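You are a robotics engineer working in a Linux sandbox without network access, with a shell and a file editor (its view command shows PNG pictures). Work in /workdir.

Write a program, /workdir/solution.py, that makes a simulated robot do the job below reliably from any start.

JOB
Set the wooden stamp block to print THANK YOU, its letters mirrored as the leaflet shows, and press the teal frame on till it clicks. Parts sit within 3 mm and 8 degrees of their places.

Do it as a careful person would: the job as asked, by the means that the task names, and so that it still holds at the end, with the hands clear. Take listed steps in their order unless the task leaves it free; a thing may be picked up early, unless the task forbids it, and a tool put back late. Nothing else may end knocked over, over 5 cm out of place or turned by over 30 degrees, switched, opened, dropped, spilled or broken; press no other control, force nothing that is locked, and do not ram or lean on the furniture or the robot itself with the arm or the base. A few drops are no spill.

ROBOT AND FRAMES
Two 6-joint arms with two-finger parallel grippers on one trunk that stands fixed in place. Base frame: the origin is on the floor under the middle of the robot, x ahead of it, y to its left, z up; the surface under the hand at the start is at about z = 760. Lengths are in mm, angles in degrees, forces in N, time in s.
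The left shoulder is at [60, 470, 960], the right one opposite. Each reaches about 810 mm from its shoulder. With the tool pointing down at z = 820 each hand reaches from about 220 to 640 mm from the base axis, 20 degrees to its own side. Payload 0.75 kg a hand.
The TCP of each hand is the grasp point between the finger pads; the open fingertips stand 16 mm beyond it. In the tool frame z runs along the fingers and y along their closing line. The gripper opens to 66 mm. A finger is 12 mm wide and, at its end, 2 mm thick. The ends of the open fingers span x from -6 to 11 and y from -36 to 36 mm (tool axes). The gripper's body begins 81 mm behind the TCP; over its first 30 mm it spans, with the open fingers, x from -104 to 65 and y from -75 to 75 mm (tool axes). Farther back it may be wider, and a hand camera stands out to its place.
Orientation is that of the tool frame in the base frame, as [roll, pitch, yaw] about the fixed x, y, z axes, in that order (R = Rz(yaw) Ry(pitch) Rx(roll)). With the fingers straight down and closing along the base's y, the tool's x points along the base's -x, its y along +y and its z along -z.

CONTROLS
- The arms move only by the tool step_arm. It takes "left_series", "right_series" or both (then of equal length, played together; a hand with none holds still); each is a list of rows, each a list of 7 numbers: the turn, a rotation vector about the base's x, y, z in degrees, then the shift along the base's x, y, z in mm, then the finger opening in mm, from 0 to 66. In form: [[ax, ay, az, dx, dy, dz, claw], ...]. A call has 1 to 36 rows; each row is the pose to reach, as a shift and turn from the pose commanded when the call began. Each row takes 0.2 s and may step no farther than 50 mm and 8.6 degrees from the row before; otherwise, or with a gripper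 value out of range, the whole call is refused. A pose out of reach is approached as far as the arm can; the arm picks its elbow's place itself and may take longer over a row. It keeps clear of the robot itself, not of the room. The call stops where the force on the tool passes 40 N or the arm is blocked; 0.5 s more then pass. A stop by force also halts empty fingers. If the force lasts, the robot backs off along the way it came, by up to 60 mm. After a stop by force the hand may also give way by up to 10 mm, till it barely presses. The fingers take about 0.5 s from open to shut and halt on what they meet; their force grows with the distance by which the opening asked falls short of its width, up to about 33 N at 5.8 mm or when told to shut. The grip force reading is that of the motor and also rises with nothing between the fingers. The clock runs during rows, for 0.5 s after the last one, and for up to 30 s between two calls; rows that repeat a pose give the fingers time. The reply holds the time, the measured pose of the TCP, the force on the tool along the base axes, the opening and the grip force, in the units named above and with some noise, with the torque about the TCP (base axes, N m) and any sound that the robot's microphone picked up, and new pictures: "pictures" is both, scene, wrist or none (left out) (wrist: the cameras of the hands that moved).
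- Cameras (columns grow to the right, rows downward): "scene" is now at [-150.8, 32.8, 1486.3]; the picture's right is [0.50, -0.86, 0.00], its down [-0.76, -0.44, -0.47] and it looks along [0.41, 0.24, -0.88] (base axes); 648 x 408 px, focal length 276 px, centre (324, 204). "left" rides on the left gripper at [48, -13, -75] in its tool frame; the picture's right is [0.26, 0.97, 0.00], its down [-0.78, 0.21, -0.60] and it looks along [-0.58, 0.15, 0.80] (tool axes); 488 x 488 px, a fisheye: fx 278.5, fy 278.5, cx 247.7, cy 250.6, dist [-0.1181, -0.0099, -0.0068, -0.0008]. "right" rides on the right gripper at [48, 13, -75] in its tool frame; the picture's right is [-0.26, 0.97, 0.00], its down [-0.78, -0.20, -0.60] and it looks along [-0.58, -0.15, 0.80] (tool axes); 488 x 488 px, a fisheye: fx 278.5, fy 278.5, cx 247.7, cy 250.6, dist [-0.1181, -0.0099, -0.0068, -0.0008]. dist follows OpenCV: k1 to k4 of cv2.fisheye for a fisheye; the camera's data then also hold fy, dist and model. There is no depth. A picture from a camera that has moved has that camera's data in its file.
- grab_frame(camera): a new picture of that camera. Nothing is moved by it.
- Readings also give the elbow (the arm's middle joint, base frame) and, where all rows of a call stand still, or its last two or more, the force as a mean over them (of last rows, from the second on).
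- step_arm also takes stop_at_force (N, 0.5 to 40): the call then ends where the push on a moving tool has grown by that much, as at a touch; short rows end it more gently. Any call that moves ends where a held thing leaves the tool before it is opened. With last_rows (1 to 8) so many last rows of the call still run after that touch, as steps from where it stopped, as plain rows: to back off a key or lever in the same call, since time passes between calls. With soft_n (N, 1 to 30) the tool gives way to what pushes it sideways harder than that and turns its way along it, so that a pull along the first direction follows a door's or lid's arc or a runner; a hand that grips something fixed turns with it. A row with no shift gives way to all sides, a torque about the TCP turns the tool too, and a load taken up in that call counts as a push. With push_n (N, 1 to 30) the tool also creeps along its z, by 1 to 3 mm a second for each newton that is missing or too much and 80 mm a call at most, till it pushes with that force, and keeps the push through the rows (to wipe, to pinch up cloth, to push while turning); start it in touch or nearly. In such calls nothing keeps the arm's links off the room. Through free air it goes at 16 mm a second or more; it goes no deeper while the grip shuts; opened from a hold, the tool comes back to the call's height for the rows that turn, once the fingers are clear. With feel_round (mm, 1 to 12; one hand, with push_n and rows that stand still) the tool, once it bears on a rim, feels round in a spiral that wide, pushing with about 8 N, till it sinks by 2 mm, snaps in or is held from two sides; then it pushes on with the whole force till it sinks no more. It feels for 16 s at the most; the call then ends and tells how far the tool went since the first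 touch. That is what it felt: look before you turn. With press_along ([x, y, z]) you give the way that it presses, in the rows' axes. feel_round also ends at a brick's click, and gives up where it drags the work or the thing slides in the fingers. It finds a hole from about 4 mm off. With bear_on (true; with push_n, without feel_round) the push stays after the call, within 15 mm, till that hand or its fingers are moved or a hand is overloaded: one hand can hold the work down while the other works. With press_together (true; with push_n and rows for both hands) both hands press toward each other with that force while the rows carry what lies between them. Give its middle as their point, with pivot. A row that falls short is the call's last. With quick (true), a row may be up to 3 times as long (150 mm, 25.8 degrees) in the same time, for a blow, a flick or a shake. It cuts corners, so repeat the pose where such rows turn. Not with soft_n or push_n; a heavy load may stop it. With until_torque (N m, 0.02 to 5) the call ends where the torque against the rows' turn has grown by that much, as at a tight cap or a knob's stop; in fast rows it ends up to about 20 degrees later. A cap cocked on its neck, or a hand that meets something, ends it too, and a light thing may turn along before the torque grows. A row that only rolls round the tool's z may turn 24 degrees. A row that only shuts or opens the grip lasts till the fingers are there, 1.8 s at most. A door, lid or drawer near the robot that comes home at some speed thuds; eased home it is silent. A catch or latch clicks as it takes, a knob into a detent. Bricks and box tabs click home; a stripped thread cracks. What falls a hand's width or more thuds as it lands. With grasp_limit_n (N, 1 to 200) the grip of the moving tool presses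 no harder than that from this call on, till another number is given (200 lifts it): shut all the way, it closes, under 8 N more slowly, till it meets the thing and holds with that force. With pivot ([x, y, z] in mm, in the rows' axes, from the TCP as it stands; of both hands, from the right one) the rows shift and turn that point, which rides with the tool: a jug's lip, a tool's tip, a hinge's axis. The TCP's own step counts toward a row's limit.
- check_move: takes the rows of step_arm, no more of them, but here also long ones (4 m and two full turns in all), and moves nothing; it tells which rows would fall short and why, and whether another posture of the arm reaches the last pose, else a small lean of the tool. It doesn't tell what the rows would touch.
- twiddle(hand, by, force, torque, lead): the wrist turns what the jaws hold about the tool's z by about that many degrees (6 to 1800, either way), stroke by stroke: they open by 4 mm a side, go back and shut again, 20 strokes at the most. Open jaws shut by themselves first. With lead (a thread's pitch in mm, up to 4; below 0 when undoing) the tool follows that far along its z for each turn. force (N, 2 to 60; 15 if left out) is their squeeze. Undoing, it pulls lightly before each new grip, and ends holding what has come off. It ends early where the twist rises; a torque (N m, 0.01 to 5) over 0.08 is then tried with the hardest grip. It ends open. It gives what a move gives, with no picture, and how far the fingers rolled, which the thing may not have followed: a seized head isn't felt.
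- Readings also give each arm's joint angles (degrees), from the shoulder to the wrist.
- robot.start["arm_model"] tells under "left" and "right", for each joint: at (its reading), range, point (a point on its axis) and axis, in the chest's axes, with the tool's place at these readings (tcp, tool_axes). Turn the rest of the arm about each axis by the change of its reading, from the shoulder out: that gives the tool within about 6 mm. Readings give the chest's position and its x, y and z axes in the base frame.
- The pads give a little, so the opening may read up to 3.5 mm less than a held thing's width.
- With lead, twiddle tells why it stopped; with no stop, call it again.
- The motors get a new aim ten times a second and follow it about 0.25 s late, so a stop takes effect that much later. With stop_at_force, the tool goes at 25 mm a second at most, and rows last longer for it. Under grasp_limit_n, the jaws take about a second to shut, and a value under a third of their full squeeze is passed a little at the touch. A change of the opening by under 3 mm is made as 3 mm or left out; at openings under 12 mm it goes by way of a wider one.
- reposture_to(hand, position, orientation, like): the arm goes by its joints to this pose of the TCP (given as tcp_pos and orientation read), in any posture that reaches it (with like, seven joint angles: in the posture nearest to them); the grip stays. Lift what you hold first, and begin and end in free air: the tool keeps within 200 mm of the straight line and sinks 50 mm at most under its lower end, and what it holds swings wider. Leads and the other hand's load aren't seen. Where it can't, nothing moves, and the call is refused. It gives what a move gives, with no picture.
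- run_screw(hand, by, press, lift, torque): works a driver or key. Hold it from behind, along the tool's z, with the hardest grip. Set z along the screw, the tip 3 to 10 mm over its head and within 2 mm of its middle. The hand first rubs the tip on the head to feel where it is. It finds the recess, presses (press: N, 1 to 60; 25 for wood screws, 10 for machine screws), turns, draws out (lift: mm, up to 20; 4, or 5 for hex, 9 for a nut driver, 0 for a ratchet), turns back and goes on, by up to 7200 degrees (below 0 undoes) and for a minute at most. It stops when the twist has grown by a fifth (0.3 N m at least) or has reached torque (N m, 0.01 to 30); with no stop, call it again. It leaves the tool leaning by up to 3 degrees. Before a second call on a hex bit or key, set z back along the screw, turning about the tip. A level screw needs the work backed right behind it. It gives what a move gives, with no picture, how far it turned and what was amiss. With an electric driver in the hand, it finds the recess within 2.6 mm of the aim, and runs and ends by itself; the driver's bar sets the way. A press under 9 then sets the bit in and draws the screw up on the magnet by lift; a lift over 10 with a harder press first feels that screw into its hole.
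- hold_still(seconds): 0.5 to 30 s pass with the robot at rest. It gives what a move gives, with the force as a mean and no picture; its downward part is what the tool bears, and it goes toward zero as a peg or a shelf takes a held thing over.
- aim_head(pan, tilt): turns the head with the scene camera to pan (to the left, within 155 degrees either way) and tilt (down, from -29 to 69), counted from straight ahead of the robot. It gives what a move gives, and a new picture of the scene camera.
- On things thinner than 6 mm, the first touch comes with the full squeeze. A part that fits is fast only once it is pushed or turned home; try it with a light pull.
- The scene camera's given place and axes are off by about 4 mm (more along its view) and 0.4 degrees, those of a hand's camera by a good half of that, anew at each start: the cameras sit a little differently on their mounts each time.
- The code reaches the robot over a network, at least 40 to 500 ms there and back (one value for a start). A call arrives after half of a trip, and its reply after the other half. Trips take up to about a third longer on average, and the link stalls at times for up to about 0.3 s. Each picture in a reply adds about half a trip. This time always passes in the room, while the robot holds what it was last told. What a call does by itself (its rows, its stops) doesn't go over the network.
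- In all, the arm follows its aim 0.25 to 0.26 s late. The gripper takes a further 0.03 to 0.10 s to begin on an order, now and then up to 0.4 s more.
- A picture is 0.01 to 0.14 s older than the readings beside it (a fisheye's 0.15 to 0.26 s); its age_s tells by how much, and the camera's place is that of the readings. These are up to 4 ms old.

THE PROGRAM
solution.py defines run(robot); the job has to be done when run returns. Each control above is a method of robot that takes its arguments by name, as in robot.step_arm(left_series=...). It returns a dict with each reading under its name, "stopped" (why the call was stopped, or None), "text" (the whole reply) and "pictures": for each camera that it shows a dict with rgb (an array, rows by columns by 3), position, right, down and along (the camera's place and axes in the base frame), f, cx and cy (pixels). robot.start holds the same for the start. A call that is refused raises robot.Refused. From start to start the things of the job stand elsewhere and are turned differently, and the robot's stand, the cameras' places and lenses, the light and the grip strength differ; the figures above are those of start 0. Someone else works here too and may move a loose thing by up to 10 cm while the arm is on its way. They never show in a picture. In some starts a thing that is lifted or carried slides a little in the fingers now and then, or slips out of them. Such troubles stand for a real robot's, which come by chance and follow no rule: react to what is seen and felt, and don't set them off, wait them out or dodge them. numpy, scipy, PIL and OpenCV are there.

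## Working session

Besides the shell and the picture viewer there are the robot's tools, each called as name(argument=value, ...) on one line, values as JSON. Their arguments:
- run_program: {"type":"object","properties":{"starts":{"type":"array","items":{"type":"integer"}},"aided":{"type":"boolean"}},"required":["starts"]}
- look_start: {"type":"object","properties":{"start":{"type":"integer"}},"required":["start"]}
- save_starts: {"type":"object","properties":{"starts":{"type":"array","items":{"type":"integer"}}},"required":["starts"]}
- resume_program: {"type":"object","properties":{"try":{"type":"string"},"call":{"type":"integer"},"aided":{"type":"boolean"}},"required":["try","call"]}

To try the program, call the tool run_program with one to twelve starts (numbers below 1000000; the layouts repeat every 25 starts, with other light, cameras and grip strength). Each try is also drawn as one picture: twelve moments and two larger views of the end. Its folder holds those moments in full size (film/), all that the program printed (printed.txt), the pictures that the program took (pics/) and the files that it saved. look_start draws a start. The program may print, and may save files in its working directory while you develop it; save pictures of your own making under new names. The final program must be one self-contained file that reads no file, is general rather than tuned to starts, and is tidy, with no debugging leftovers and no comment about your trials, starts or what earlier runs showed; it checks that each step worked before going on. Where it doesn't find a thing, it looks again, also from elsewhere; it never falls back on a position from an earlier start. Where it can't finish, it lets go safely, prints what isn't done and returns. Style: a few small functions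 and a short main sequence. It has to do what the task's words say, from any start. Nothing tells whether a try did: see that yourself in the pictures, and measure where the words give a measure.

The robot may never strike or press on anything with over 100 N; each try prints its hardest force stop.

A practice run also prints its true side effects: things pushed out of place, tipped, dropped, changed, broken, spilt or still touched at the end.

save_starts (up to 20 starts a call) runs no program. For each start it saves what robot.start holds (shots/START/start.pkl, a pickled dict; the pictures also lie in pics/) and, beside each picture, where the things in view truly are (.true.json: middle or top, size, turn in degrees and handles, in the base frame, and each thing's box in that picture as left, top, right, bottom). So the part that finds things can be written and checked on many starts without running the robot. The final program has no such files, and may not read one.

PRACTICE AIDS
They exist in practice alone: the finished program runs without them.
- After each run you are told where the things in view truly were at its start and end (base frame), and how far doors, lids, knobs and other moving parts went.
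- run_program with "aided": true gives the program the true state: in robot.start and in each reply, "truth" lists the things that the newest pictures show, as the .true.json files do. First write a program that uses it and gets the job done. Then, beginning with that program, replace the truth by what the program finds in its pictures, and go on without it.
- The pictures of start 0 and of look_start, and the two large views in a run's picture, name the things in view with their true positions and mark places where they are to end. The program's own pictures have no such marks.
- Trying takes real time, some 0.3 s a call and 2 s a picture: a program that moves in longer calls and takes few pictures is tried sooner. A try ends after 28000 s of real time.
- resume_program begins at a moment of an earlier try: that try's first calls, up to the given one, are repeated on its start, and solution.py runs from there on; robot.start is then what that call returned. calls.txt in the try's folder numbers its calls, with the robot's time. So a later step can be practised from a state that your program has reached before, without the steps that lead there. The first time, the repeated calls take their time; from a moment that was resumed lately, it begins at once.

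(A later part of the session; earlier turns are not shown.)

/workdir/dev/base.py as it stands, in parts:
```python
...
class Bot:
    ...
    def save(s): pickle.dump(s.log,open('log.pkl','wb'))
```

```bash
cd /workdir; sed -n 196,360p src/g_job.py; ls runs/037_start444 runs/037_start444/pics | head -150
```

```text
def sight_load(hand):
    """Measure how the held thing sits in the fingers; gives the view round it."""
    view, edges = hand.look(), FRAME if hand.load == "frame" else HELD_LETTERS[hand.load]
    between = view.behind(hand.parts()[::2], 0)
    place, share = fit(between, hand.pose @ hand.held, edges, (1.5, 1, 1.5, 1.5, 2.5, 1.5))
    if share < 0.55:
        slid = fit(between, place, edges, (4, 1, 4, 2, 8, 3))
        if slid[1] > share + 0.06:
            place, share = slid
    note("held", name=hand.load, share=share, T=place, held=inv(hand.pose) @ place)
    if share < 0.4:
        raise Trouble(f"{hand.load} has slid in the fingers")
    hand.held = inv(hand.pose) @ place
    return clear_view(hand, view)


def sight_under(bench, view, frame, spread):
    """Find the block through the frame's windows; gives the frame's pose on the block."""
    block, share = fit_block(bench, view, bench.at["block"], spread)
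    note("block", share=share, T=block)
    note("through", share=share, T=inv(bench.at["block"]) @ block)
    if share < 0.4:
        raise Trouble("the block does not show through the frame")
    bench.at["block"] = block
    note("end", T=inv(block) @ frame)
    return inv(block) @ frame


def sight_laid_frame(bench):
    """The pose on the block of the frame that lies loose on it."""
    hand, last = bench.left, bench.at["frame"]
    view = hand.look()
    between = view.behind(hand.parts()[::2], 0)
    guesses = [flat(*last[:2, 3], bench.at["block"][2, 3] + height, yaw_of(last)) for height in (19, 12, 5)]
    rough, _ = best(fit(between, guess, FRAME, (2, 2, 3, 4, 3.5, 1.5)) for guess in guesses)
    frame, share = fit(between, rough, FRAME, (1, 1, 1, 1.5, 1.5, 1))
    note("frame", share=share, T=frame)
    if share < 0.4:
        raise Trouble("the frame does not lie on the block")
    bench.at["frame"] = frame
    return sight_under(bench, without_frame(clear_view(hand, view)), frame, NEAR)


def confirm_seated(bench, view, name):
    """Check that a letter stands in its pocket; one that does not counts as loose again."""
    letter, share = fit(view, bench.seat(name), np.array(RELIEF[name]), (0.7, 0.7, 0.5, 1, 1, 2))
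    note("seated", name=name, T=inv(bench.seat(name)) @ letter, share=share)
    foot = put(inv(bench.at["block"]) @ letter, LETTER_HEIGHT * UP) - LETTER_HEIGHT * UP
    if share < 0.5 or norm(foot - SEATS[name][:3, 3]) > 2:
        del bench.seated[name]
        bench.at[name] = bench.seat(name)
        raise Trouble(f"{name} does not sit in its pocket")
    bench.seated[name] = pose((*foot[:2], -POCKET_DEPTH))


# ---------------------------------------------------------------- handling

def approach(bench, hand, name, grip, opening):
    """Bring the open fingers round a thing, looking again on the way down."""
    travel(bench.use(hand), bench.at[name] @ raised(grip, 45))
    hand.grip(opening)
    for height, near in ((18, 2.5), (0, 1.5)):
        last = bench.at[name]
        if name in SLABS:
            seen = sight_slab(bench, clear_view(hand), name, ROUGH)
        else:
            seen = name in sight_letters(bench, hand, last[:2, 3], 32)
        if not seen:
            (search_slab if name in SLABS else search_letter)(bench, name)
        if not seen or norm(bench.at[name][:2, 3] - last[:2, 3]) > height + 6:
            raise Trouble(f"{name} was not where it had been")
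        hand.settle(bench.at[name] @ raised(grip, height), near, speed=8)


def pick(bench, hand, name, grip):
    """Lift a standing letter or the frame."""
    approach(bench, hand, name, grip, 20 if name == "frame" else 34)
    hand.grip(0)
    if not (2 < hand.opening < 7 if name == "frame" else 11 < hand.opening < 17):
        raise Trouble(f"{name} is not in the fingers")
    hand.load, hand.held = name, inv(hand.pose) @ bench.at[name]
    hand.move(raised(hand.pose, 50), speed=12)


def release(bench, hand, opening=28):
    """Open the fingers and go up."""
    if hand.load:
        place = hand.pose @ hand.held
        bench.at[hand.load], hand.load = flat(*place[:3, 3], yaw_of(place)), None
    hand.grip(opening)
    hand.settle(raised(hand.pose, 34), 8, speed=8)


def put_down(bench, hand, spot):
    """Set the held thing down at a spot, and let go only once it rests."""
    travel(hand, raised(spot @ inv(hand.held), 58), 8)
    hand.settle(raised(spot @ inv(hand.held), 7), 3, speed=12)
    hand.touch_down(30)
    release(bench, hand, hand.opening + 12)


def room(bench, points, but):
    """How far these points are from the things on the bench, but for one."""
    sizes = {"block": (59, 44), "frame": (63, 48), "tray": (110, 65)}
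    return min(norm(np.maximum(abs(put(inv(place), points)[..., :2]) - sizes.get(name, 9), 0), axis=-1).min()
               for name, place in bench.at.items() if name != but and name not in bench.seated)


def free_spot(bench, hand):
    """A clear place on the table from which the left hand can take the held letter."""
    spots = [flat(x, y, TABLE, yaw_of(hand.pose @ hand.held) + turn) for turn in (0, 45, -45, 90, -90, 135, -135, 180)
             for x in (315, 280, 350) for y in (-10, 25, -45, 60, 200)]
    for spot in sorted(spots, key=lambda spot: -min(room(bench, spot[:3, 3], hand.load), 50) // 10):
        if easy(hand, spot @ inv(hand.held)) and easy(bench.left, spot @ LETTER_GRIP):
            return spot
    raise Trouble(f"there is no place for {hand.load}")


def draw_block_near(bench):
    """Slide the block into the left hand's reach, held by the wall of an empty corner pocket."""
    hand, block = bench.use(bench.left), bench.at["block"]
    corners = [(x, y) for x in (-1, 1) for y in (-1, 1) if (42 * x, 26 * y) not in map(POCKETS.get, bench.seated)]
    grips = [pose(wall) @ grip_on(-4, turn + flip, lean) for lean in (0, 8, -8, 16, -16, 24, -24) for flip in (0, 180)
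             for x, y in corners for wall, turn in (((42 * x, 39.7 * y, 0), 0), ((55.2 * x, 26 * y, 0), 90))]
    grip = next((grip for grip in grips if easy(hand, block @ grip)), None)
    pockets, outline = put(block, [seat[:3, 3] for seat in SEATS.values()]), put(block, BLOCK[:, 0])
    shifts = [np.array([x, y, 0]) for x in range(0, -151, -10) for y in range(-20, 111, 10)]
    shifts = [shift for shift in shifts if norm((pockets + shift - hand.pivots[1])[:, :2], axis=1).max() < 566]
    if grip is None or not shifts:
        raise Trouble("the block is out of reach")
    shift = min(shifts, key=lambda shift: norm(shift) - 5 * min(room(bench, outline + shift, "block"), 20))
    approach(bench, hand, "block", grip, 20)
    hand.grip(0)
    hand.move(pose(shift + 2 * UP) @ hand.pose, speed=5, learn=False)
    bench.at["block"] = pose(shift) @ bench.at["block"]
    release(bench, hand)
    search_slab(bench, "block")


def ferry(bench, name):
    """Bring a letter to where the left hand reaches it upright."""
    for lean, hand, turn, side in product(range(0, 31, 6), (bench.right, bench.left), (0, 90, -90, 180), (1, -1)):
        grip = grip_on(10, turn, lean * side)
        if easy(hand, bench.at[name] @ grip):
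            pick(bench, hand, name, grip)
            return put_down(bench, hand, free_spot(bench, hand))
    raise Trouble(f"{name} is out of reach")


def hover(bench, place, near, spread):
    """Hold the load at a place in the block's frame, and measure both anew."""
    hand = bench.left
    for _ in range(3):
        last = bench.at["block"]
        travel(hand, last @ place @ inv(hand.held), near)
        if not sight_slab(bench, sight_load(hand), "block", spread):
            search_slab(bench, "block")
        if norm(bench.at["block"][:3, 3] - last[:3, 3]) < 4 * spread[0]:
            return
        if spread is FINE:
            break
    raise Trouble("the block does not stay in its place")

runs/037_start444:
calls.txt
film
film.png
pics
printed.txt
solution.py

runs/037_start444/pics:
000_left.json
000_left.png
000_right.json
000_right.png
000_scene.json
000_scene.png
004_left.json
004_left.png
008_right.json
008_right.png
012_right.json
012_right.png
014_right.json
014_right.png
040_left.json
040_left.png
042_left.json
042_left.png
051_left.json
051_left.png
055_left.json
055_left.png
059_left.json
059_left.png
063_left.json
063_left.png
069_right.json
069_right.png
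071_right.json
071_right.png
074_right.json
074_right.png
078_right.json
078_right.png
080_right.json
080_right.png
105_left.json
105_left.png
107_left.json
107_left.png
114_left.json
114_left.png
117_left.json
117_left.png
121_left.json
121_left.png
124_left.json
124_left.png
129_right.json
129_right.png
132_right.json
132_right.png
134_right.json
134_right.png
136_right.json
136_right.png
138_right.json
138_right.png
143_left.json
143_left.png
148_left.json
148_left.png
150_left.json
150_left.png
172_left.json
172_left.png
175_left.json
175_left.png
182_left.json
182_left.png
185_left.json
185_left.png
188_left.json
188_left.png
191_left.json
191_left.png
196_right.json
196_right.png
198_right.json
198_right.png
221_left.json
221_left.png
224_left.json
224_left.png
231_left.json
231_left.png
235_left.json
235_left.png
238_left.json
238_left.png
241_left.json
241_left.png
244_left.json
244_left.png
247_left.json
247_left.png
251_left.json
251_left.png
253_left.json
253_left.png
256_left.json
256_left.png
259_left.json
259_left.png
262_left.json
262_left.png
266_left.json
266_left.png
269_left.json
269_left.png
272_left.json
272_left.png
274_left.json
274_left.png
277_left.json
277_left.png
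281_left.json
281_left.png
283_left.json
283_left.png
286_left.json
286_left.png
289_left.json
289_left.png
292_left.json
292_left.png
296_left.json
296_left.png
298_left.json
298_left.png
301_left.json
301_left.png
304_left.json
304_left.png
307_left.json
307_left.png
310_left.json
310_left.png
313_left.json
313_left.png
316_left.json
```

View /workdir/runs/037_start444/film.png

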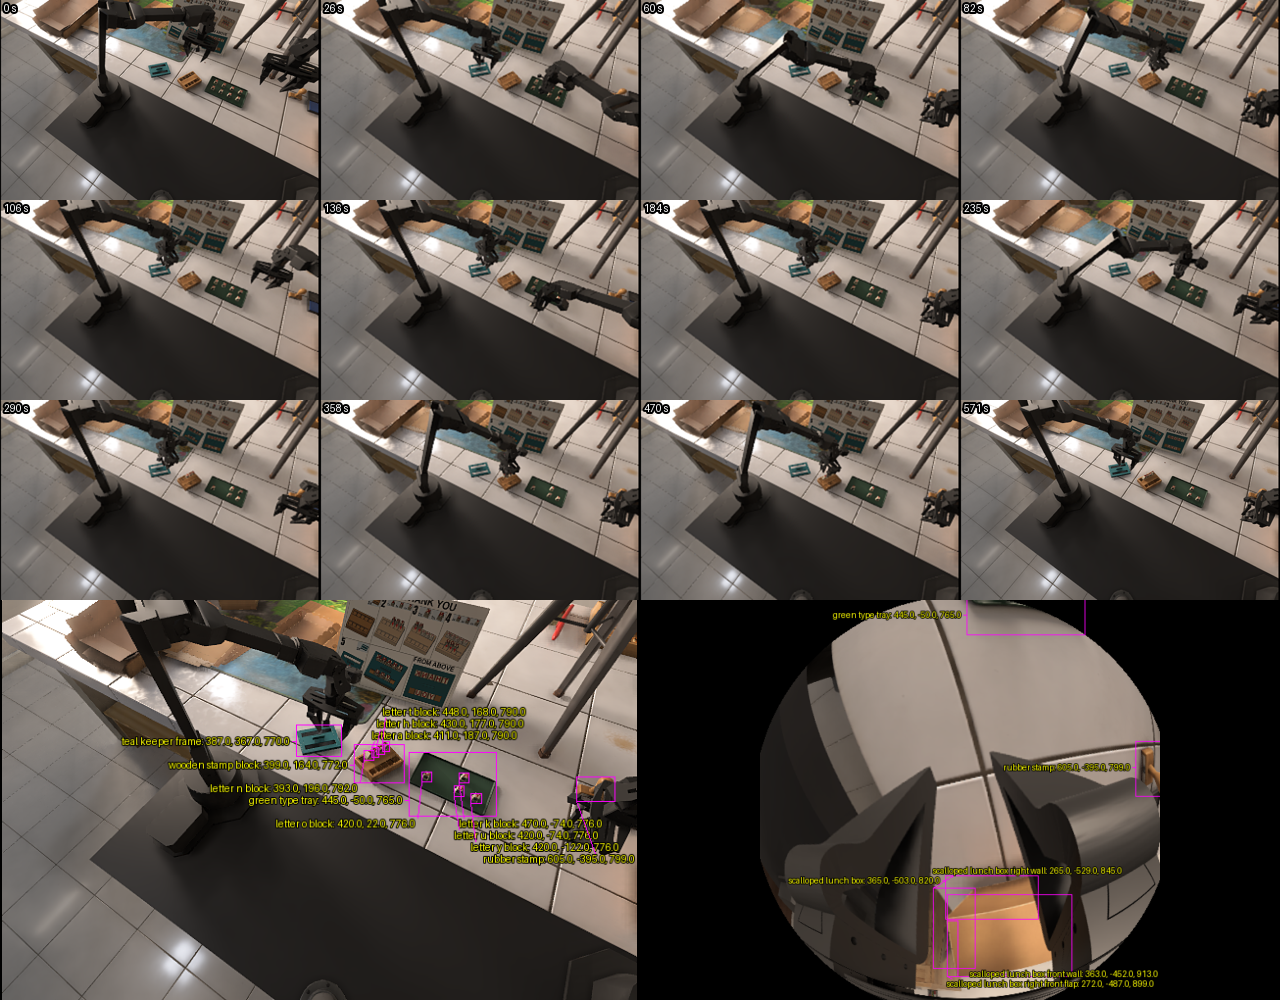

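```bash
cd /workdir; sed -n 135,216p runs/037_start444/calls.txt | tr '\n' ';'; python3 - <<'E'
from PIL import Image, ImageDraw
names=[231,235,238,241,244,247,251,253,256,259,262,266]
W=Image.new('RGB',(488*4,488*3))
for i,n in enumerate(names):
    im=Image.open(f'runs/037_start444/pics/{n:03d}_left.png').convert('RGB')
    ImageDraw.Draw(im).text((5,5),str(n),fill='yellow')
    W.paste(im,(488*(i%4),488*(i//4)))
W.save('/tmp/s.png')
E
cat dev/lib.py; cat dev/resume.py; cat dev/build.sh dev/final.sh
```

```text
135 250.1 s step_arm;136 251.1 s step_arm;137 253.7 s step_arm;138 255.7 s step_arm;139 258.8 s step_arm;140 261.3 s step_arm;141 261.5 s grab_frame;142 263.5 s step_arm;143 263.7 s grab_frame;144 265.5 s step_arm;145 267.2 s step_arm;146 269.2 s step_arm;147 274.3 s step_arm;148 275.4 s step_arm;149 275.6 s grab_frame;150 277.2 s step_arm;151 278.3 s step_arm;152 278.4 s grab_frame;153 279.7 s step_arm;154 282.6 s step_arm;155 282.7 s grab_frame;156 285.4 s step_arm;157 287.4 s step_arm;158 287.6 s grab_frame;159 290.5 s step_arm;160 297.6 s step_arm;161 299.3 s step_arm;162 299.4 s grab_frame;163 301.3 s step_arm;164 301.4 s grab_frame;165 303.1 s step_arm;166 304.7 s step_arm;167 306.8 s step_arm;168 307.9 s step_arm;169 311.1 s step_arm;170 313.2 s step_arm;171 314.5 s step_arm;172 315.8 s step_arm;173 317.0 s step_arm;174 318.5 s step_arm;175 320.2 s step_arm;176 321.2 s step_arm;177 323.3 s step_arm;178 325.4 s step_arm;179 326.7 s step_arm;180 331.2 s step_arm;181 336.4 s step_arm;182 337.5 s step_arm;183 338.6 s step_arm;184 340.2 s step_arm;185 340.4 s grab_frame;186 342.4 s step_arm;187 342.6 s grab_frame;188 344.4 s step_arm;189 346.1 s step_arm;190 348.2 s step_arm;191 349.2 s step_arm;192 354.5 s step_arm;193 355.6 s step_arm;194 355.8 s grab_frame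;195 357.4 s step_arm;196 358.4 s step_arm;197 358.6 s grab_frame;198 360.0 s step_arm;199 362.5 s step_arm;200 362.6 s grab_frame;201 365.3 s step_arm;202 367.3 s step_arm;203 367.5 s grab_frame;204 368.9 s step_arm;205 371.4 s step_arm;206 371.6 s grab_frame;207 374.6 s step_arm;208 376.3 s step_arm;209 376.4 s grab_frame;210 379.3 s step_arm;211 381.0 s step_arm;212 381.1 s grab_frame;213 383.0 s step_arm;214 383.1 s grab_frame;215 386.3 s step_arm;216 388.0 s step_arm;import glob,pickle,json,sys,os,time
for _f in sorted(glob.glob('/workdir/src/[a-z]_*.py')): exec(compile(open(_f).read(),_f,'exec'))
from scipy.optimize import least_squares
np.set_printoptions(precision=2, suppress=True, linewidth=170)
def wr(f,im): cv2.imwrite(f,np.ascontiguousarray(np.clip(im,0,255).astype(np.uint8)[:,:,::-1]))
def loadpic(path):
    d=json.load(open(path.replace('.png','.json'))); d={k:(np.array(v) if isinstance(v,list) else v) for k,v in d.items()}
    d['rgb']=cv2.imread(path)[:,:,::-1].copy(); return d
def draw(view,items,box=None,s=2,gamma=1.0):
    x0,y0,x1,y1=box or (0,0,view.rgb.shape[1],view.rgb.shape[0])
    im=255*(view.rgb/255)**gamma; im[...,2]+=view.hidden*40
    M=np.array([[s,0,(-x0+.5)*s-.5],[0,s,(-y0+.5)*s-.5]],float)
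    im=np.clip(cv2.warpAffine(im,M,((x1-x0)*s,(y1-y0)*s),flags=cv2.INTER_CUBIC),0,255).astype(np.uint8)
    for T,E in items:
        uv=seen_outline(view,T,E)[0]
        for u in uv@M[:,:2].T+M[:,2]: cv2.circle(im,(int(u[0]*16),int(u[1]*16)),16,(0,255,0),-1,cv2.LINE_AA,4)
    return im
def sheet(ims,nc,f='/tmp/a.png'):
    ims=list(ims); h=max(i.shape[0] for i in ims); w=max(i.shape[1] for i in ims)
    ims=[cv2.copyMakeBorder(np.ascontiguousarray(i),0,h-i.shape[0],0,w-i.shape[1],0) for i in ims]
    while len(ims)%nc: ims.append(ims[0]*0)
    wr(f,np.vstack([np.hstack(ims[i:i+nc]) for i in range(0,len(ims),nc)]))
def six(T): return np.r_[T[:3,3],turn_of(T)]
def label(im,t):
    im=np.ascontiguousarray(im); cv2.putText(im,t,(3,14),0,0.5,(0,0,0),3); cv2.putText(im,t,(3,14),0,0.5,(255,255,0),1); return im
def truth(st):
    T={}
    for f in ('scene','left','right'): T.update({t['name']:t for t in json.load(open(f'/workdir/shots/{st}/pics/000_{f}.true.json'))['things']})
    return T
class Fake:
    def __init__(s,st): s.start=pickle.load(open(f'/workdir/shots/{st}/start.pkl','rb'))
def handview(pic,T,mount,op):
    v=View(pic); v.camera=T@mount
    for part in hand_parts(op): v.hidden=np.maximum(v.hidden,v.outline_mask(put(T,part),3))
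    return v
import glob
def resumed(robot):
    for f in sorted(glob.glob('/workdir/runs/*_start*/log.pkl'), reverse=True):
        L = pickle.load(open(f, 'rb'))
        at = [i for i, e in enumerate(L) if e['kind'] == 'call' and abs(e['rep'].get('clock', -9) - robot.start['clock']) < 0.11 and norm(np.array(e['rep']['left_tcp_pos']) - robot.start['left_tcp_pos']) < 1]
        if at and L[at[0]]['call'] > 100: break
    call = L[at[0]]['call']; L = [e for e in L if e['call'] <= call]; st = int(f.split('_start')[1].split('/')[0])
    now = robot.start; robot.start = pickle.load(open(f'/workdir/shots/{st}/start.pkl', 'rb'))
    bench = Bench(robot)
    for h in (bench.left, bench.right):
        fo = [e for e in L if e['kind'] == 'follow' and e['side'] == h.side][-1]; h.command, h.lag = fo['c'], fo['lag']; h.joints = fo['q']
        i = [i for i, e in enumerate(L) if e['kind'] == 'look' and e['side'] == h.side][-1]
        h.read([e for e in L[:i] if e['kind'] == 'call' and e['name'] == 'step_arm'][-1]['rep']); h.skew = L[i]['pose'][:3, :3] @ h.pose[:3, :3].T; h.read(now)
    bench.at['block'] = [e for e in L if e['kind'] == 'block'][-1]['T']; bench.seated = dict(SEATS)
    return bench
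def _run(robot):
    bench = resumed(robot)
    check_letters(bench)
    fit_frame(bench)
#!/bin/bash
cd /workdir; cat src/[a-z]_*.py dev/log.py "$@" > solution.py; python3 -m py_compile solution.py
#!/bin/bash
cd /workdir; cat src/[a-z]_*.py | sed '/^\s*note(/d' > "${1:-solution.py}"; python3 -m py_compile "${1:-solution.py}"
```

View /tmp/s.png

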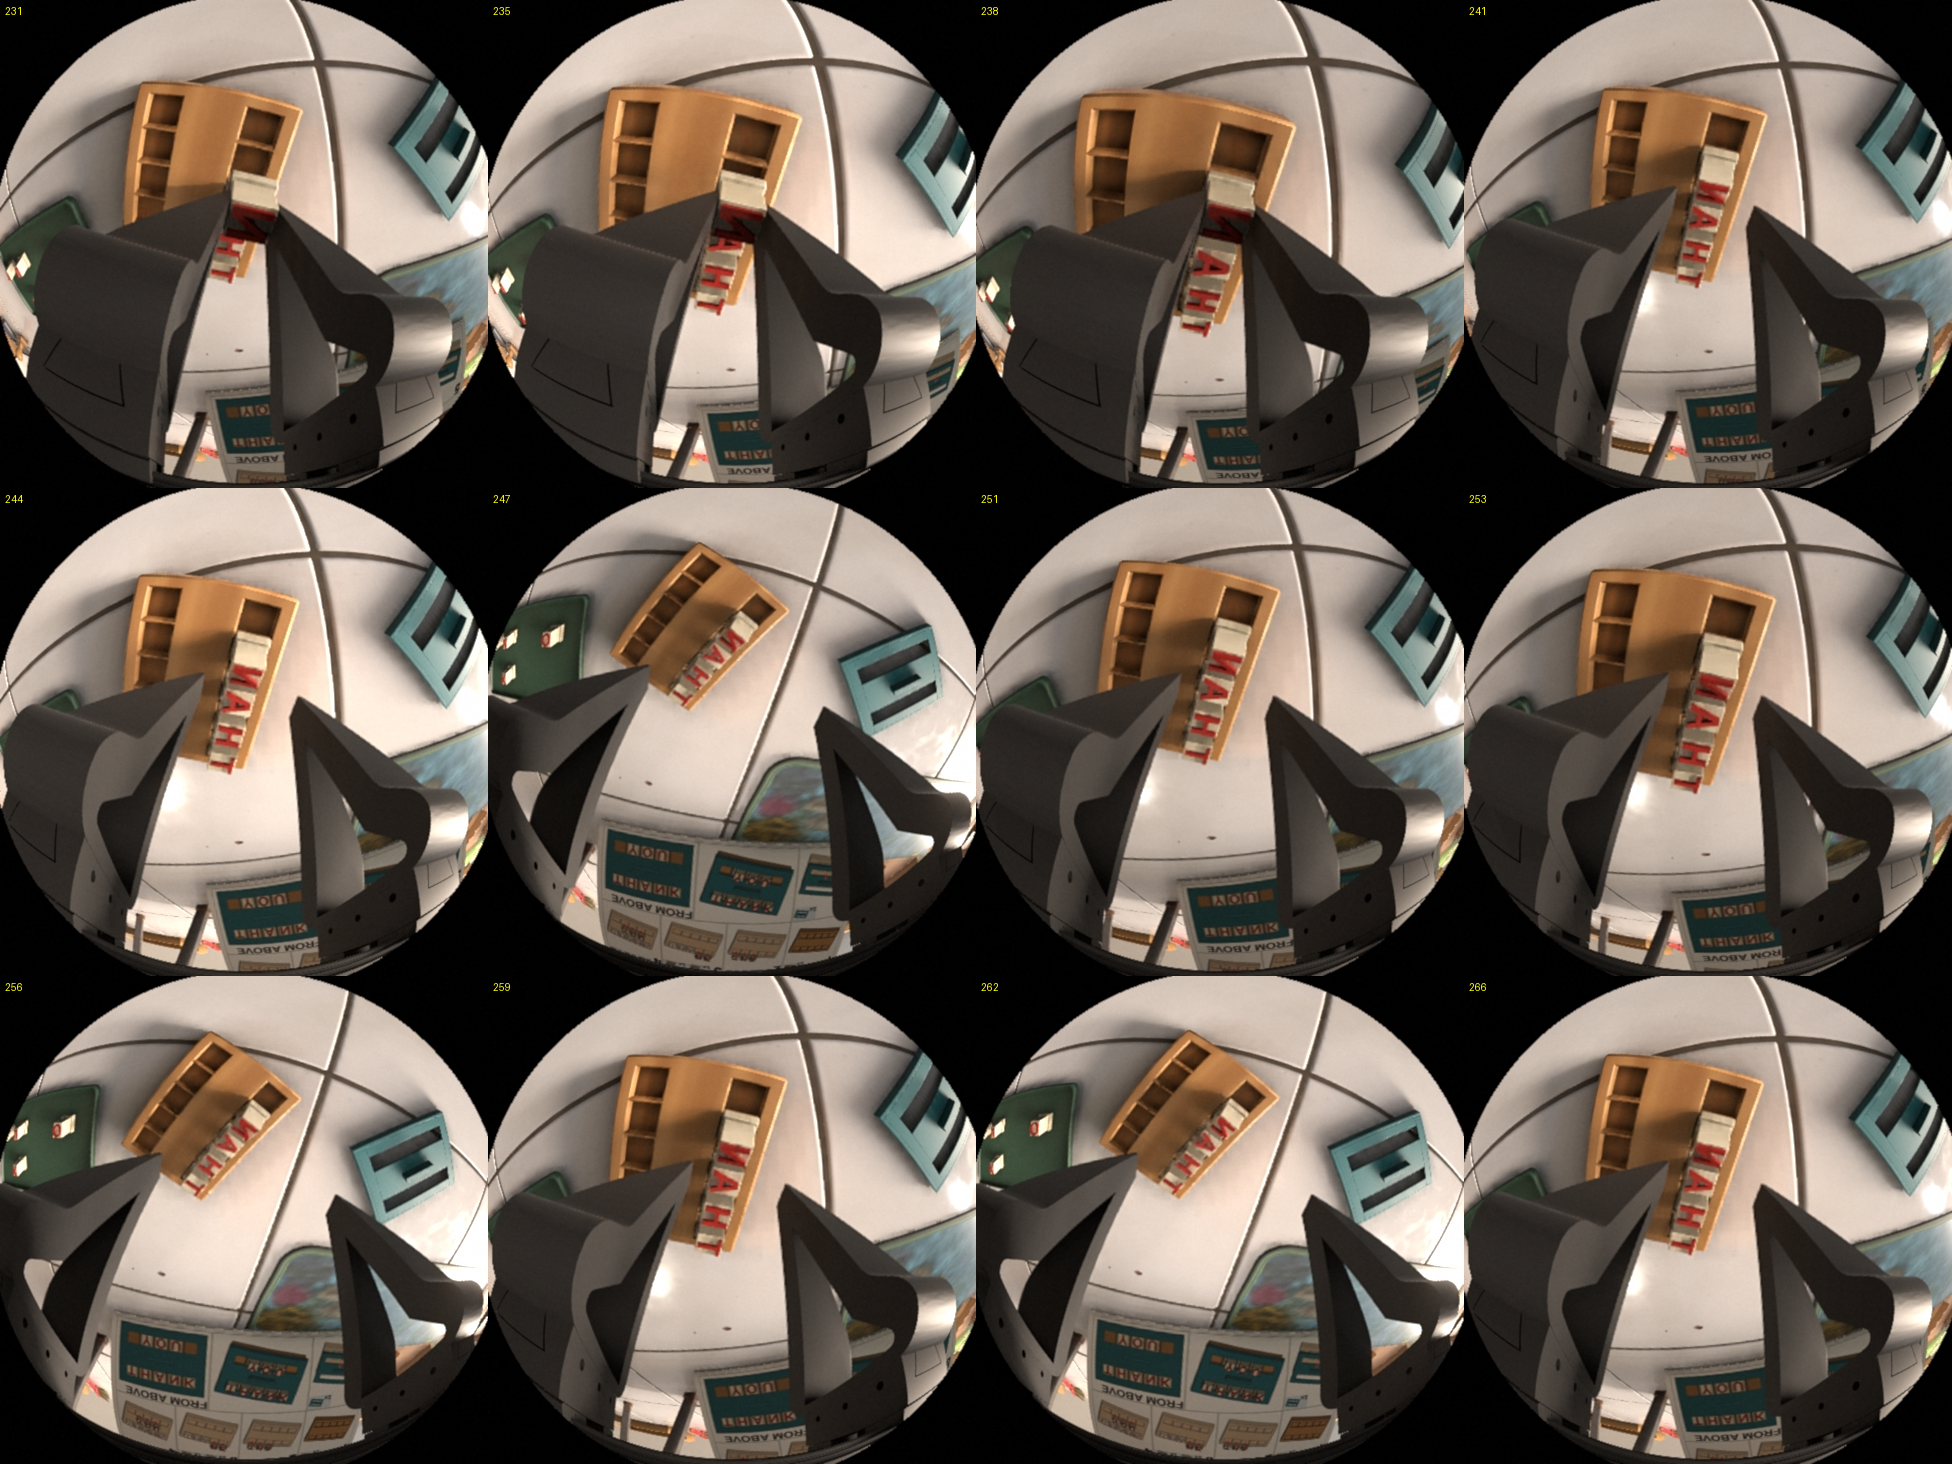

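```bash
cd /workdir; cat src/f_find.py; cat src/e_hand.py; python3 - <<'E'
from PIL import Image, ImageDraw
names=[185,188,191,235,238,241]
W=Image.new('RGB',(640*3,720*2))
for i,n in enumerate(names):
    im=Image.open(f'runs/037_start444/pics/{n:03d}_left.png').convert('RGB').crop((180,110,340,290)).resize((640,720),Image.BICUBIC)
    ImageDraw.Draw(im).text((5,5),str(n),fill='blue')
    W.paste(im,(640*(i%3),720*(i//3)))
W.save('/tmp/s.png')
E
```

```text
# ---------------------------------------------------------------- finding things

def is_wood(r, g, b):
    return (r > 1.55 * b + 6) & (r > 1.15 * g) & (g > 1.12 * b)


def is_teal(r, g, b):
    return (g > 1.3 * r + 5) & (b > 0.9 * g) & (b < 1.3 * g)


def is_green(r, g, b):
    return (g > 1.15 * r + 2) & (b < 1.02 * g) & (g < 130)


def redness(colours):
    return colours @ (1, -1.6, 0.6) / (colours[..., 0] + 30)


def slabs(view, centre, half, test, size):
    """Likely poses of a rectangle of one colour at the height of centre, the best first."""
    colours, seen, places = view.plan(centre, half, 3)
    votes = np.float32(np.where(test(*colours.transpose(2, 0, 1)), 1, -1) * seen)
    reach = int(norm(size) / 6) + 8
    x, y = np.mgrid[-reach:reach + 1, -reach:reach + 1][::-1] * 3.0
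    scores, yaws = [], np.arange(0, 180, 5)
    for cos, sin in zip(np.cos(np.radians(yaws)), np.sin(np.radians(yaws))):
        outside = np.maximum(abs(x * cos + y * sin) - size[0] / 2, abs(y * cos - x * sin) - size[1] / 2)
        inside, ring = outside < 0, (outside > 0) & (outside < 20)
        kernel = np.float32(inside / inside.sum() - 0.5 * ring / ring.sum())
        scores.append(cv2.filter2D(votes, -1, kernel, borderType=cv2.BORDER_CONSTANT))
    score, found = np.max(scores, 0), []
    while score.max() > 0.45 and len(found) < 3:
        at = np.unravel_index(score.argmax(), score.shape)
        found.append(flat(*places[at], yaws[np.argmax(np.array(scores)[:, at[0], at[1]])]))
        score[norm(places - places[at], axis=2) < 50] = 0
    return found


def centred(patches):
    patches = np.reshape(patches, (len(patches), -1))
    return unit(patches - patches.mean(1, keepdims=True))


def glyph_patch(parts, yaw):
    image = np.zeros((115, 115), np.float32)
    polygons = [put(flat(0, 0, 0, yaw), [(x, y, 0) for x, y in part])[:, :2] for part in parts]
    cv2.fillPoly(image, [np.int32((p * 5 + 57).round()) for p in polygons], 1)
    return cv2.GaussianBlur(image, (0, 0), 3)[2::5, 2::5]


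GLYPH_YAWS = np.arange(0, 360, 10)
GLYPH_PATCHES = centred([glyph_patch(parts, yaw) for parts in GLYPHS.values() for yaw in GLYPH_YAWS])


def read_glyph(view, spot):
    """For each letter, how well it matches the red mark at spot, and its pose if it is that letter."""
    grid = np.dstack([*np.meshgrid(*[np.arange(-11, 12.0)] * 2), np.zeros((23, 23))])
    trials = [(spot + (x, y, 0), scale) for x in np.linspace(-2.4, 2.4, 7) for y in np.linspace(-2.4, 2.4, 7)
              for scale in (0.88, 1, 1.13)]
    uv = view.pixels(np.vstack([place + grid * scale for place, scale in trials]))
    patches = np.maximum(redness(view.sample(view.rgb, uv)), 0).reshape(len(trials), -1)
    match = (centred(patches) @ GLYPH_PATCHES.T).reshape(len(trials), len(GLYPHS), -1)
    readings = {}
    for name, scores in zip(GLYPHS, match.transpose(1, 0, 2)):
        trial, yaw = np.unravel_index(scores.argmax(), scores.shape)
        readings[name] = scores.max(), flat(*trials[trial][0] - LETTER_HEIGHT * UP, GLYPH_YAWS[yaw])
    return readings


def red_marks(view, centre, half):
    """Middles of the red marks of about a glyph's size, taken to lie at the height of centre."""
    colours, seen, places = view.plan(centre, half, 1)
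    red = cv2.GaussianBlur(np.float32(redness(colours)), (0, 0), 0.8) * seen
    count, labels, stats, _ = cv2.connectedComponentsWithStats(
        cv2.morphologyEx(np.uint8(red > 0.17), cv2.MORPH_CLOSE, np.ones((3, 3))))
    marks = []
    for label in range(1, count):
        if stats[label, 4] >= 12 and stats[label, 2:4].max() < 28:
            points = np.float32(places[labels == label][:, :2])
            marks.append(np.r_[cv2.minEnclosingCircle(points)[0], centre[2]])
    return marks


# ---------------------------------------------------------------- the hands

class Trouble(Exception):
    """A step did not work."""


JOINTS = [0, 1, 3, 4, 5, 6]
DOWN = pose(turn=(0, 180, 0))
TIP = np.array([3.8, 0, 16])
# For each joint: a turn too small to count, and the first guesses of its sag and friction.
SLACK = np.array([0.03, 0.05, 0.08, 0.2, 0.12, 0.2])
SAG = np.array([0, -0.55, -0.25, 0, -0.8, 0])
FRICTION = np.array([0.16, 1.15, 0.25, 0.12, 0.2, 0.12])


class Hand:
    """One arm: its kinematics, its friction, its camera.

    A joint trails its command by a lag that depends on the way it turns. The
    lags are learnt on the way and added to every command.
    """

    def __init__(self, robot, side):
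        start, model = robot.start, robot.start["arm_model"][side]
        chest = pose_of_axes(start["chest position"], start["chest axes"])
        self.robot, self.side = robot, side
        self.zero, self.limits = np.array(model["at"])[JOINTS], np.array(model["range"])[JOINTS]
        self.pivots = put(chest, model["point"])[JOINTS]
        self.axes = unit(np.array(model["axis"])[JOINTS] @ chest[:3, :3].T)
        self.tool = chest @ pose_of_axes(model["tcp"], model["tool_axes"])
        self.skew = np.eye(3)
        self.claw, self.load, self.held, self.sounds = 66.0, None, None, ""
        self.read(start)
        upright = flat(*self.pose[:3, 3], yaw_of(self.pose @ DOWN)) @ DOWN
        self.command = self.solve(upright if tilt_of(self.pose @ DOWN) < 2 else self.pose, self.joints)
        self.lag = np.array([SAG - FRICTION, SAG + FRICTION])
        self.given_mount = inv(self.pose) @ View(start["pictures"][side]).camera
        self.mount, self.eyes = self.given_mount.copy(), []

    def chain(self, joints):
        """The tool's pose and its change per degree of each joint."""
        T, axes, pivots = np.eye(4), [], []
        for axis, pivot, angle in zip(self.axes, self.pivots, joints - self.zero):
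            axes.append(T[:3, :3] @ axis)
            pivots.append(put(T, pivot))
            link = pose(turn=axis * angle)
            link[:3, 3] = pivot - link[:3, :3] @ pivot
            T = T @ link
        T = T @ self.tool
        return T, np.vstack([np.radians(np.cross(axes, T[:3, 3] - pivots)).T, np.transpose(axes)])

    def solve(self, target, joints):
        joints = np.array(joints, float)
        for _ in range(30):
            T, jacobian = self.chain(joints)
            step = np.linalg.lstsq(jacobian, np.r_[target[:3, 3] - T[:3, 3], turn_of(target @ inv(T))], rcond=None)[0]
            joints += step * min(1, 20 / (abs(step).max() + 1e-9))
            if abs(step).max() < 1e-3:
                return joints
        return None

    def joints_for(self, target):
        """The joint angles for a pose, or None where it is out of easy reach."""
        target = target.copy()
        target[:3, :3] = self.skew.T @ target[:3, :3]
        joints = self.solve(target, self.joints)
        if joints is None:
            return None
        joints[5] = wrap(joints[5])
        inside = (joints > self.limits[:, 0] + 4) & (joints < self.limits[:, 1] - 4)
        return joints if inside.all() else None

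    def read(self, reply):
        side = self.side
        self.pose = pose(reply[side + "_tcp_pos"])
        self.pose[:3, :3] = Rotation.from_euler("xyz", reply[side + "_orientation"], degrees=True).as_matrix()
        joints = np.array(reply[side + "_joint angles"])[JOINTS]
        finer = self.solve(self.pose, joints)
        self.joints = joints if finer is None else finer
        self.pose[:3, :3] = self.skew @ self.pose[:3, :3]
        self.opening, self.reply = reply[side + "_opening"], reply
        self.sounds += str(reply.get("heard") or "")

    def step(self, rows, **how):
        try:
            self.read(self.robot.step_arm(**{self.side + "_series": rows}, **how))
        except self.robot.Refused as refusal:
            raise Trouble(f"a move was refused: {refusal}") from None

    def rebase(self, ahead=0):
        """Take the robot's command to lie this far ahead of the joints."""
        self.command, self.lag = self.joints + ahead, self.lag + SAG - self.lag.mean(0)

    def play(self, commands):
        """Send joint commands as rows, with more rows between them where a step is too long."""
        steps = []
        for last, command in zip([self.command, *commands], commands):
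            step = inv(self.chain(last)[0]) @ self.chain(command)[0]
            steps += [*np.linspace(last, command, 2 + int(max(norm(step[:3, 3]) / 45, norm(turn_of(step)) / 8)))[1:]]
        while steps:
            part, steps = steps[:36], steps[36:]
            start, *poses = [self.chain(joints)[0] for joints in [self.command, *part]]
            self.step([np.r_[turn_of(T @ inv(start)), (T - start)[:3, 3], self.claw].tolist() for T in poses])
            self.command = part[-1]
            if self.reply["stopped"] or "out of reach" in self.reply["text"]:
                self.rebase()
                raise Trouble(f"the {self.side} arm was stopped: {self.reply['stopped'] or 'out of reach'}")

    def follow(self, path, learn):
        """Lead the joints along a path, each command ahead by its joint's lag."""
        way, turned, commands = np.zeros(6), self.joints, []
        lag = self.command - self.joints
        for joints in path:
            moved = (abs(joints - turned) > SLACK) | ((joints - turned) * way > 0)
            way, turned = np.where(moved, np.sign(joints - turned), way), np.where(moved, joints, turned)
            lag = np.where(way > 0, self.lag[1], np.where(way < 0, self.lag[0], lag))
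            commands.append(joints + lag)
        self.play(commands + commands[-1:])
        if learn:
            side = (way > 0).astype(int)
            change = (self.command - self.joints - self.lag[side, range(6)]) * abs(way)
            self.lag[side, range(6)] += 0.5 * change
            self.lag[1 - side, range(6)] += np.array([0.4, 0.2, 0.5, 0.5, 0.5, 0.5]) * change

    def move(self, *targets, speed=22, learn=True):
        """Go in straight lines through these poses."""
        path, joints, start = [], self.joints, self.pose[:3, 3]
        for target in targets:
            goal = self.joints_for(target)
            if goal is None:
                raise Trouble(f"a place is out of the {self.side} arm's reach")
            shift, turn = target[:3, 3] - start, goal - joints
            rows = math.ceil(1.3 * max(norm(shift) / speed, abs(turn[[0, 3, 4, 5]]).sum() / 5, 0.1))
            for share in np.arange(1, rows) / rows:
                share -= 0.3 * math.sin(2 * math.pi * share) / (2 * math.pi)
                guess = joints + turn * share
                T = self.chain(guess)[0]
                T[:3, 3] = start + shift * share
                between = self.solve(T, guess)
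                path.append(guess if between is None else between)
            path.append(goal)
            joints, start = goal, target[:3, 3]
        self.follow(path, learn)

    def settle(self, target, near, speed=22):
        """Move, and correct till the fingertips read within near of their place."""
        for _ in range(4):
            self.move(target, speed=speed)
            if norm((put(target, TIP) - put(self.pose, TIP)) * (1, 1, 0.6)) < near:
                return

    def touch_down(self, farthest):
        """Lower the tool till it stays farther behind than friction would keep it, then ease off."""
        start = self.pose
        for depth in range(3, farthest + 1, 3):
            height, target = self.pose[2, 3], pose(-depth * UP) @ start
            self.move(target, speed=3, learn=False)
            if self.pose[2, 3] > max(height - 1.2, target[2, 3] + 5):
                break
        self.move(pose(-2 * UP) @ self.pose, learn=False)

    def push(self, force, **how):
        """Press along the tool with a force, from where it stands in touch."""
        ahead = self.command - self.joints + SAG - self.lag.mean(0)
        self.step([[0, 0, 0, 0, 0, 0, self.claw]] * 15, push_n=force, **how)
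        self.rebase(0 if self.reply["stopped"] else ahead)

    def grip(self, opening):
        self.claw = opening
        self.play([self.command] * 4)

    def look(self):
        view = View(self.robot.grab_frame(camera=self.side)["pictures"][self.side])
        if not self.load and self.opening > 25 and len(self.eyes) < 15:
            self.place_camera(view)
        view.camera = self.pose @ self.mount
        return view

    def place_camera(self, view):
        """Measure where the camera sits on the hand, by the empty fingers in its picture."""
        view.camera = self.given_mount
        fingers, share = fit(view, np.eye(4), finger_edges(self.opening), (2.5, 2.5, 2.5, 0.1, 0.1, 0.1))
        if share > 0.72:
            self.eyes.append(put(inv(fingers), self.given_mount[:3, 3]))
            self.mount[:3, 3] = np.median(self.eyes, axis=0)

    def parts(self):
        return [put(self.pose, part) for part in hand_parts(self.opening)]

    def level(self, lying, trust=1.0):
        """Correct the read lean of the tool by a thing that lies flat; gives the thing's new pose."""
        if tilt_of(lying) > 9:
            return lying
        centre = self.pose[:3, 3]
        turn = pose(centre, np.degrees(np.cross(lying[:3, 2], UP)) * trust) @ pose(-centre)
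        self.skew, self.pose = turn[:3, :3] @ self.skew, turn @ self.pose
        return turn @ lying
```

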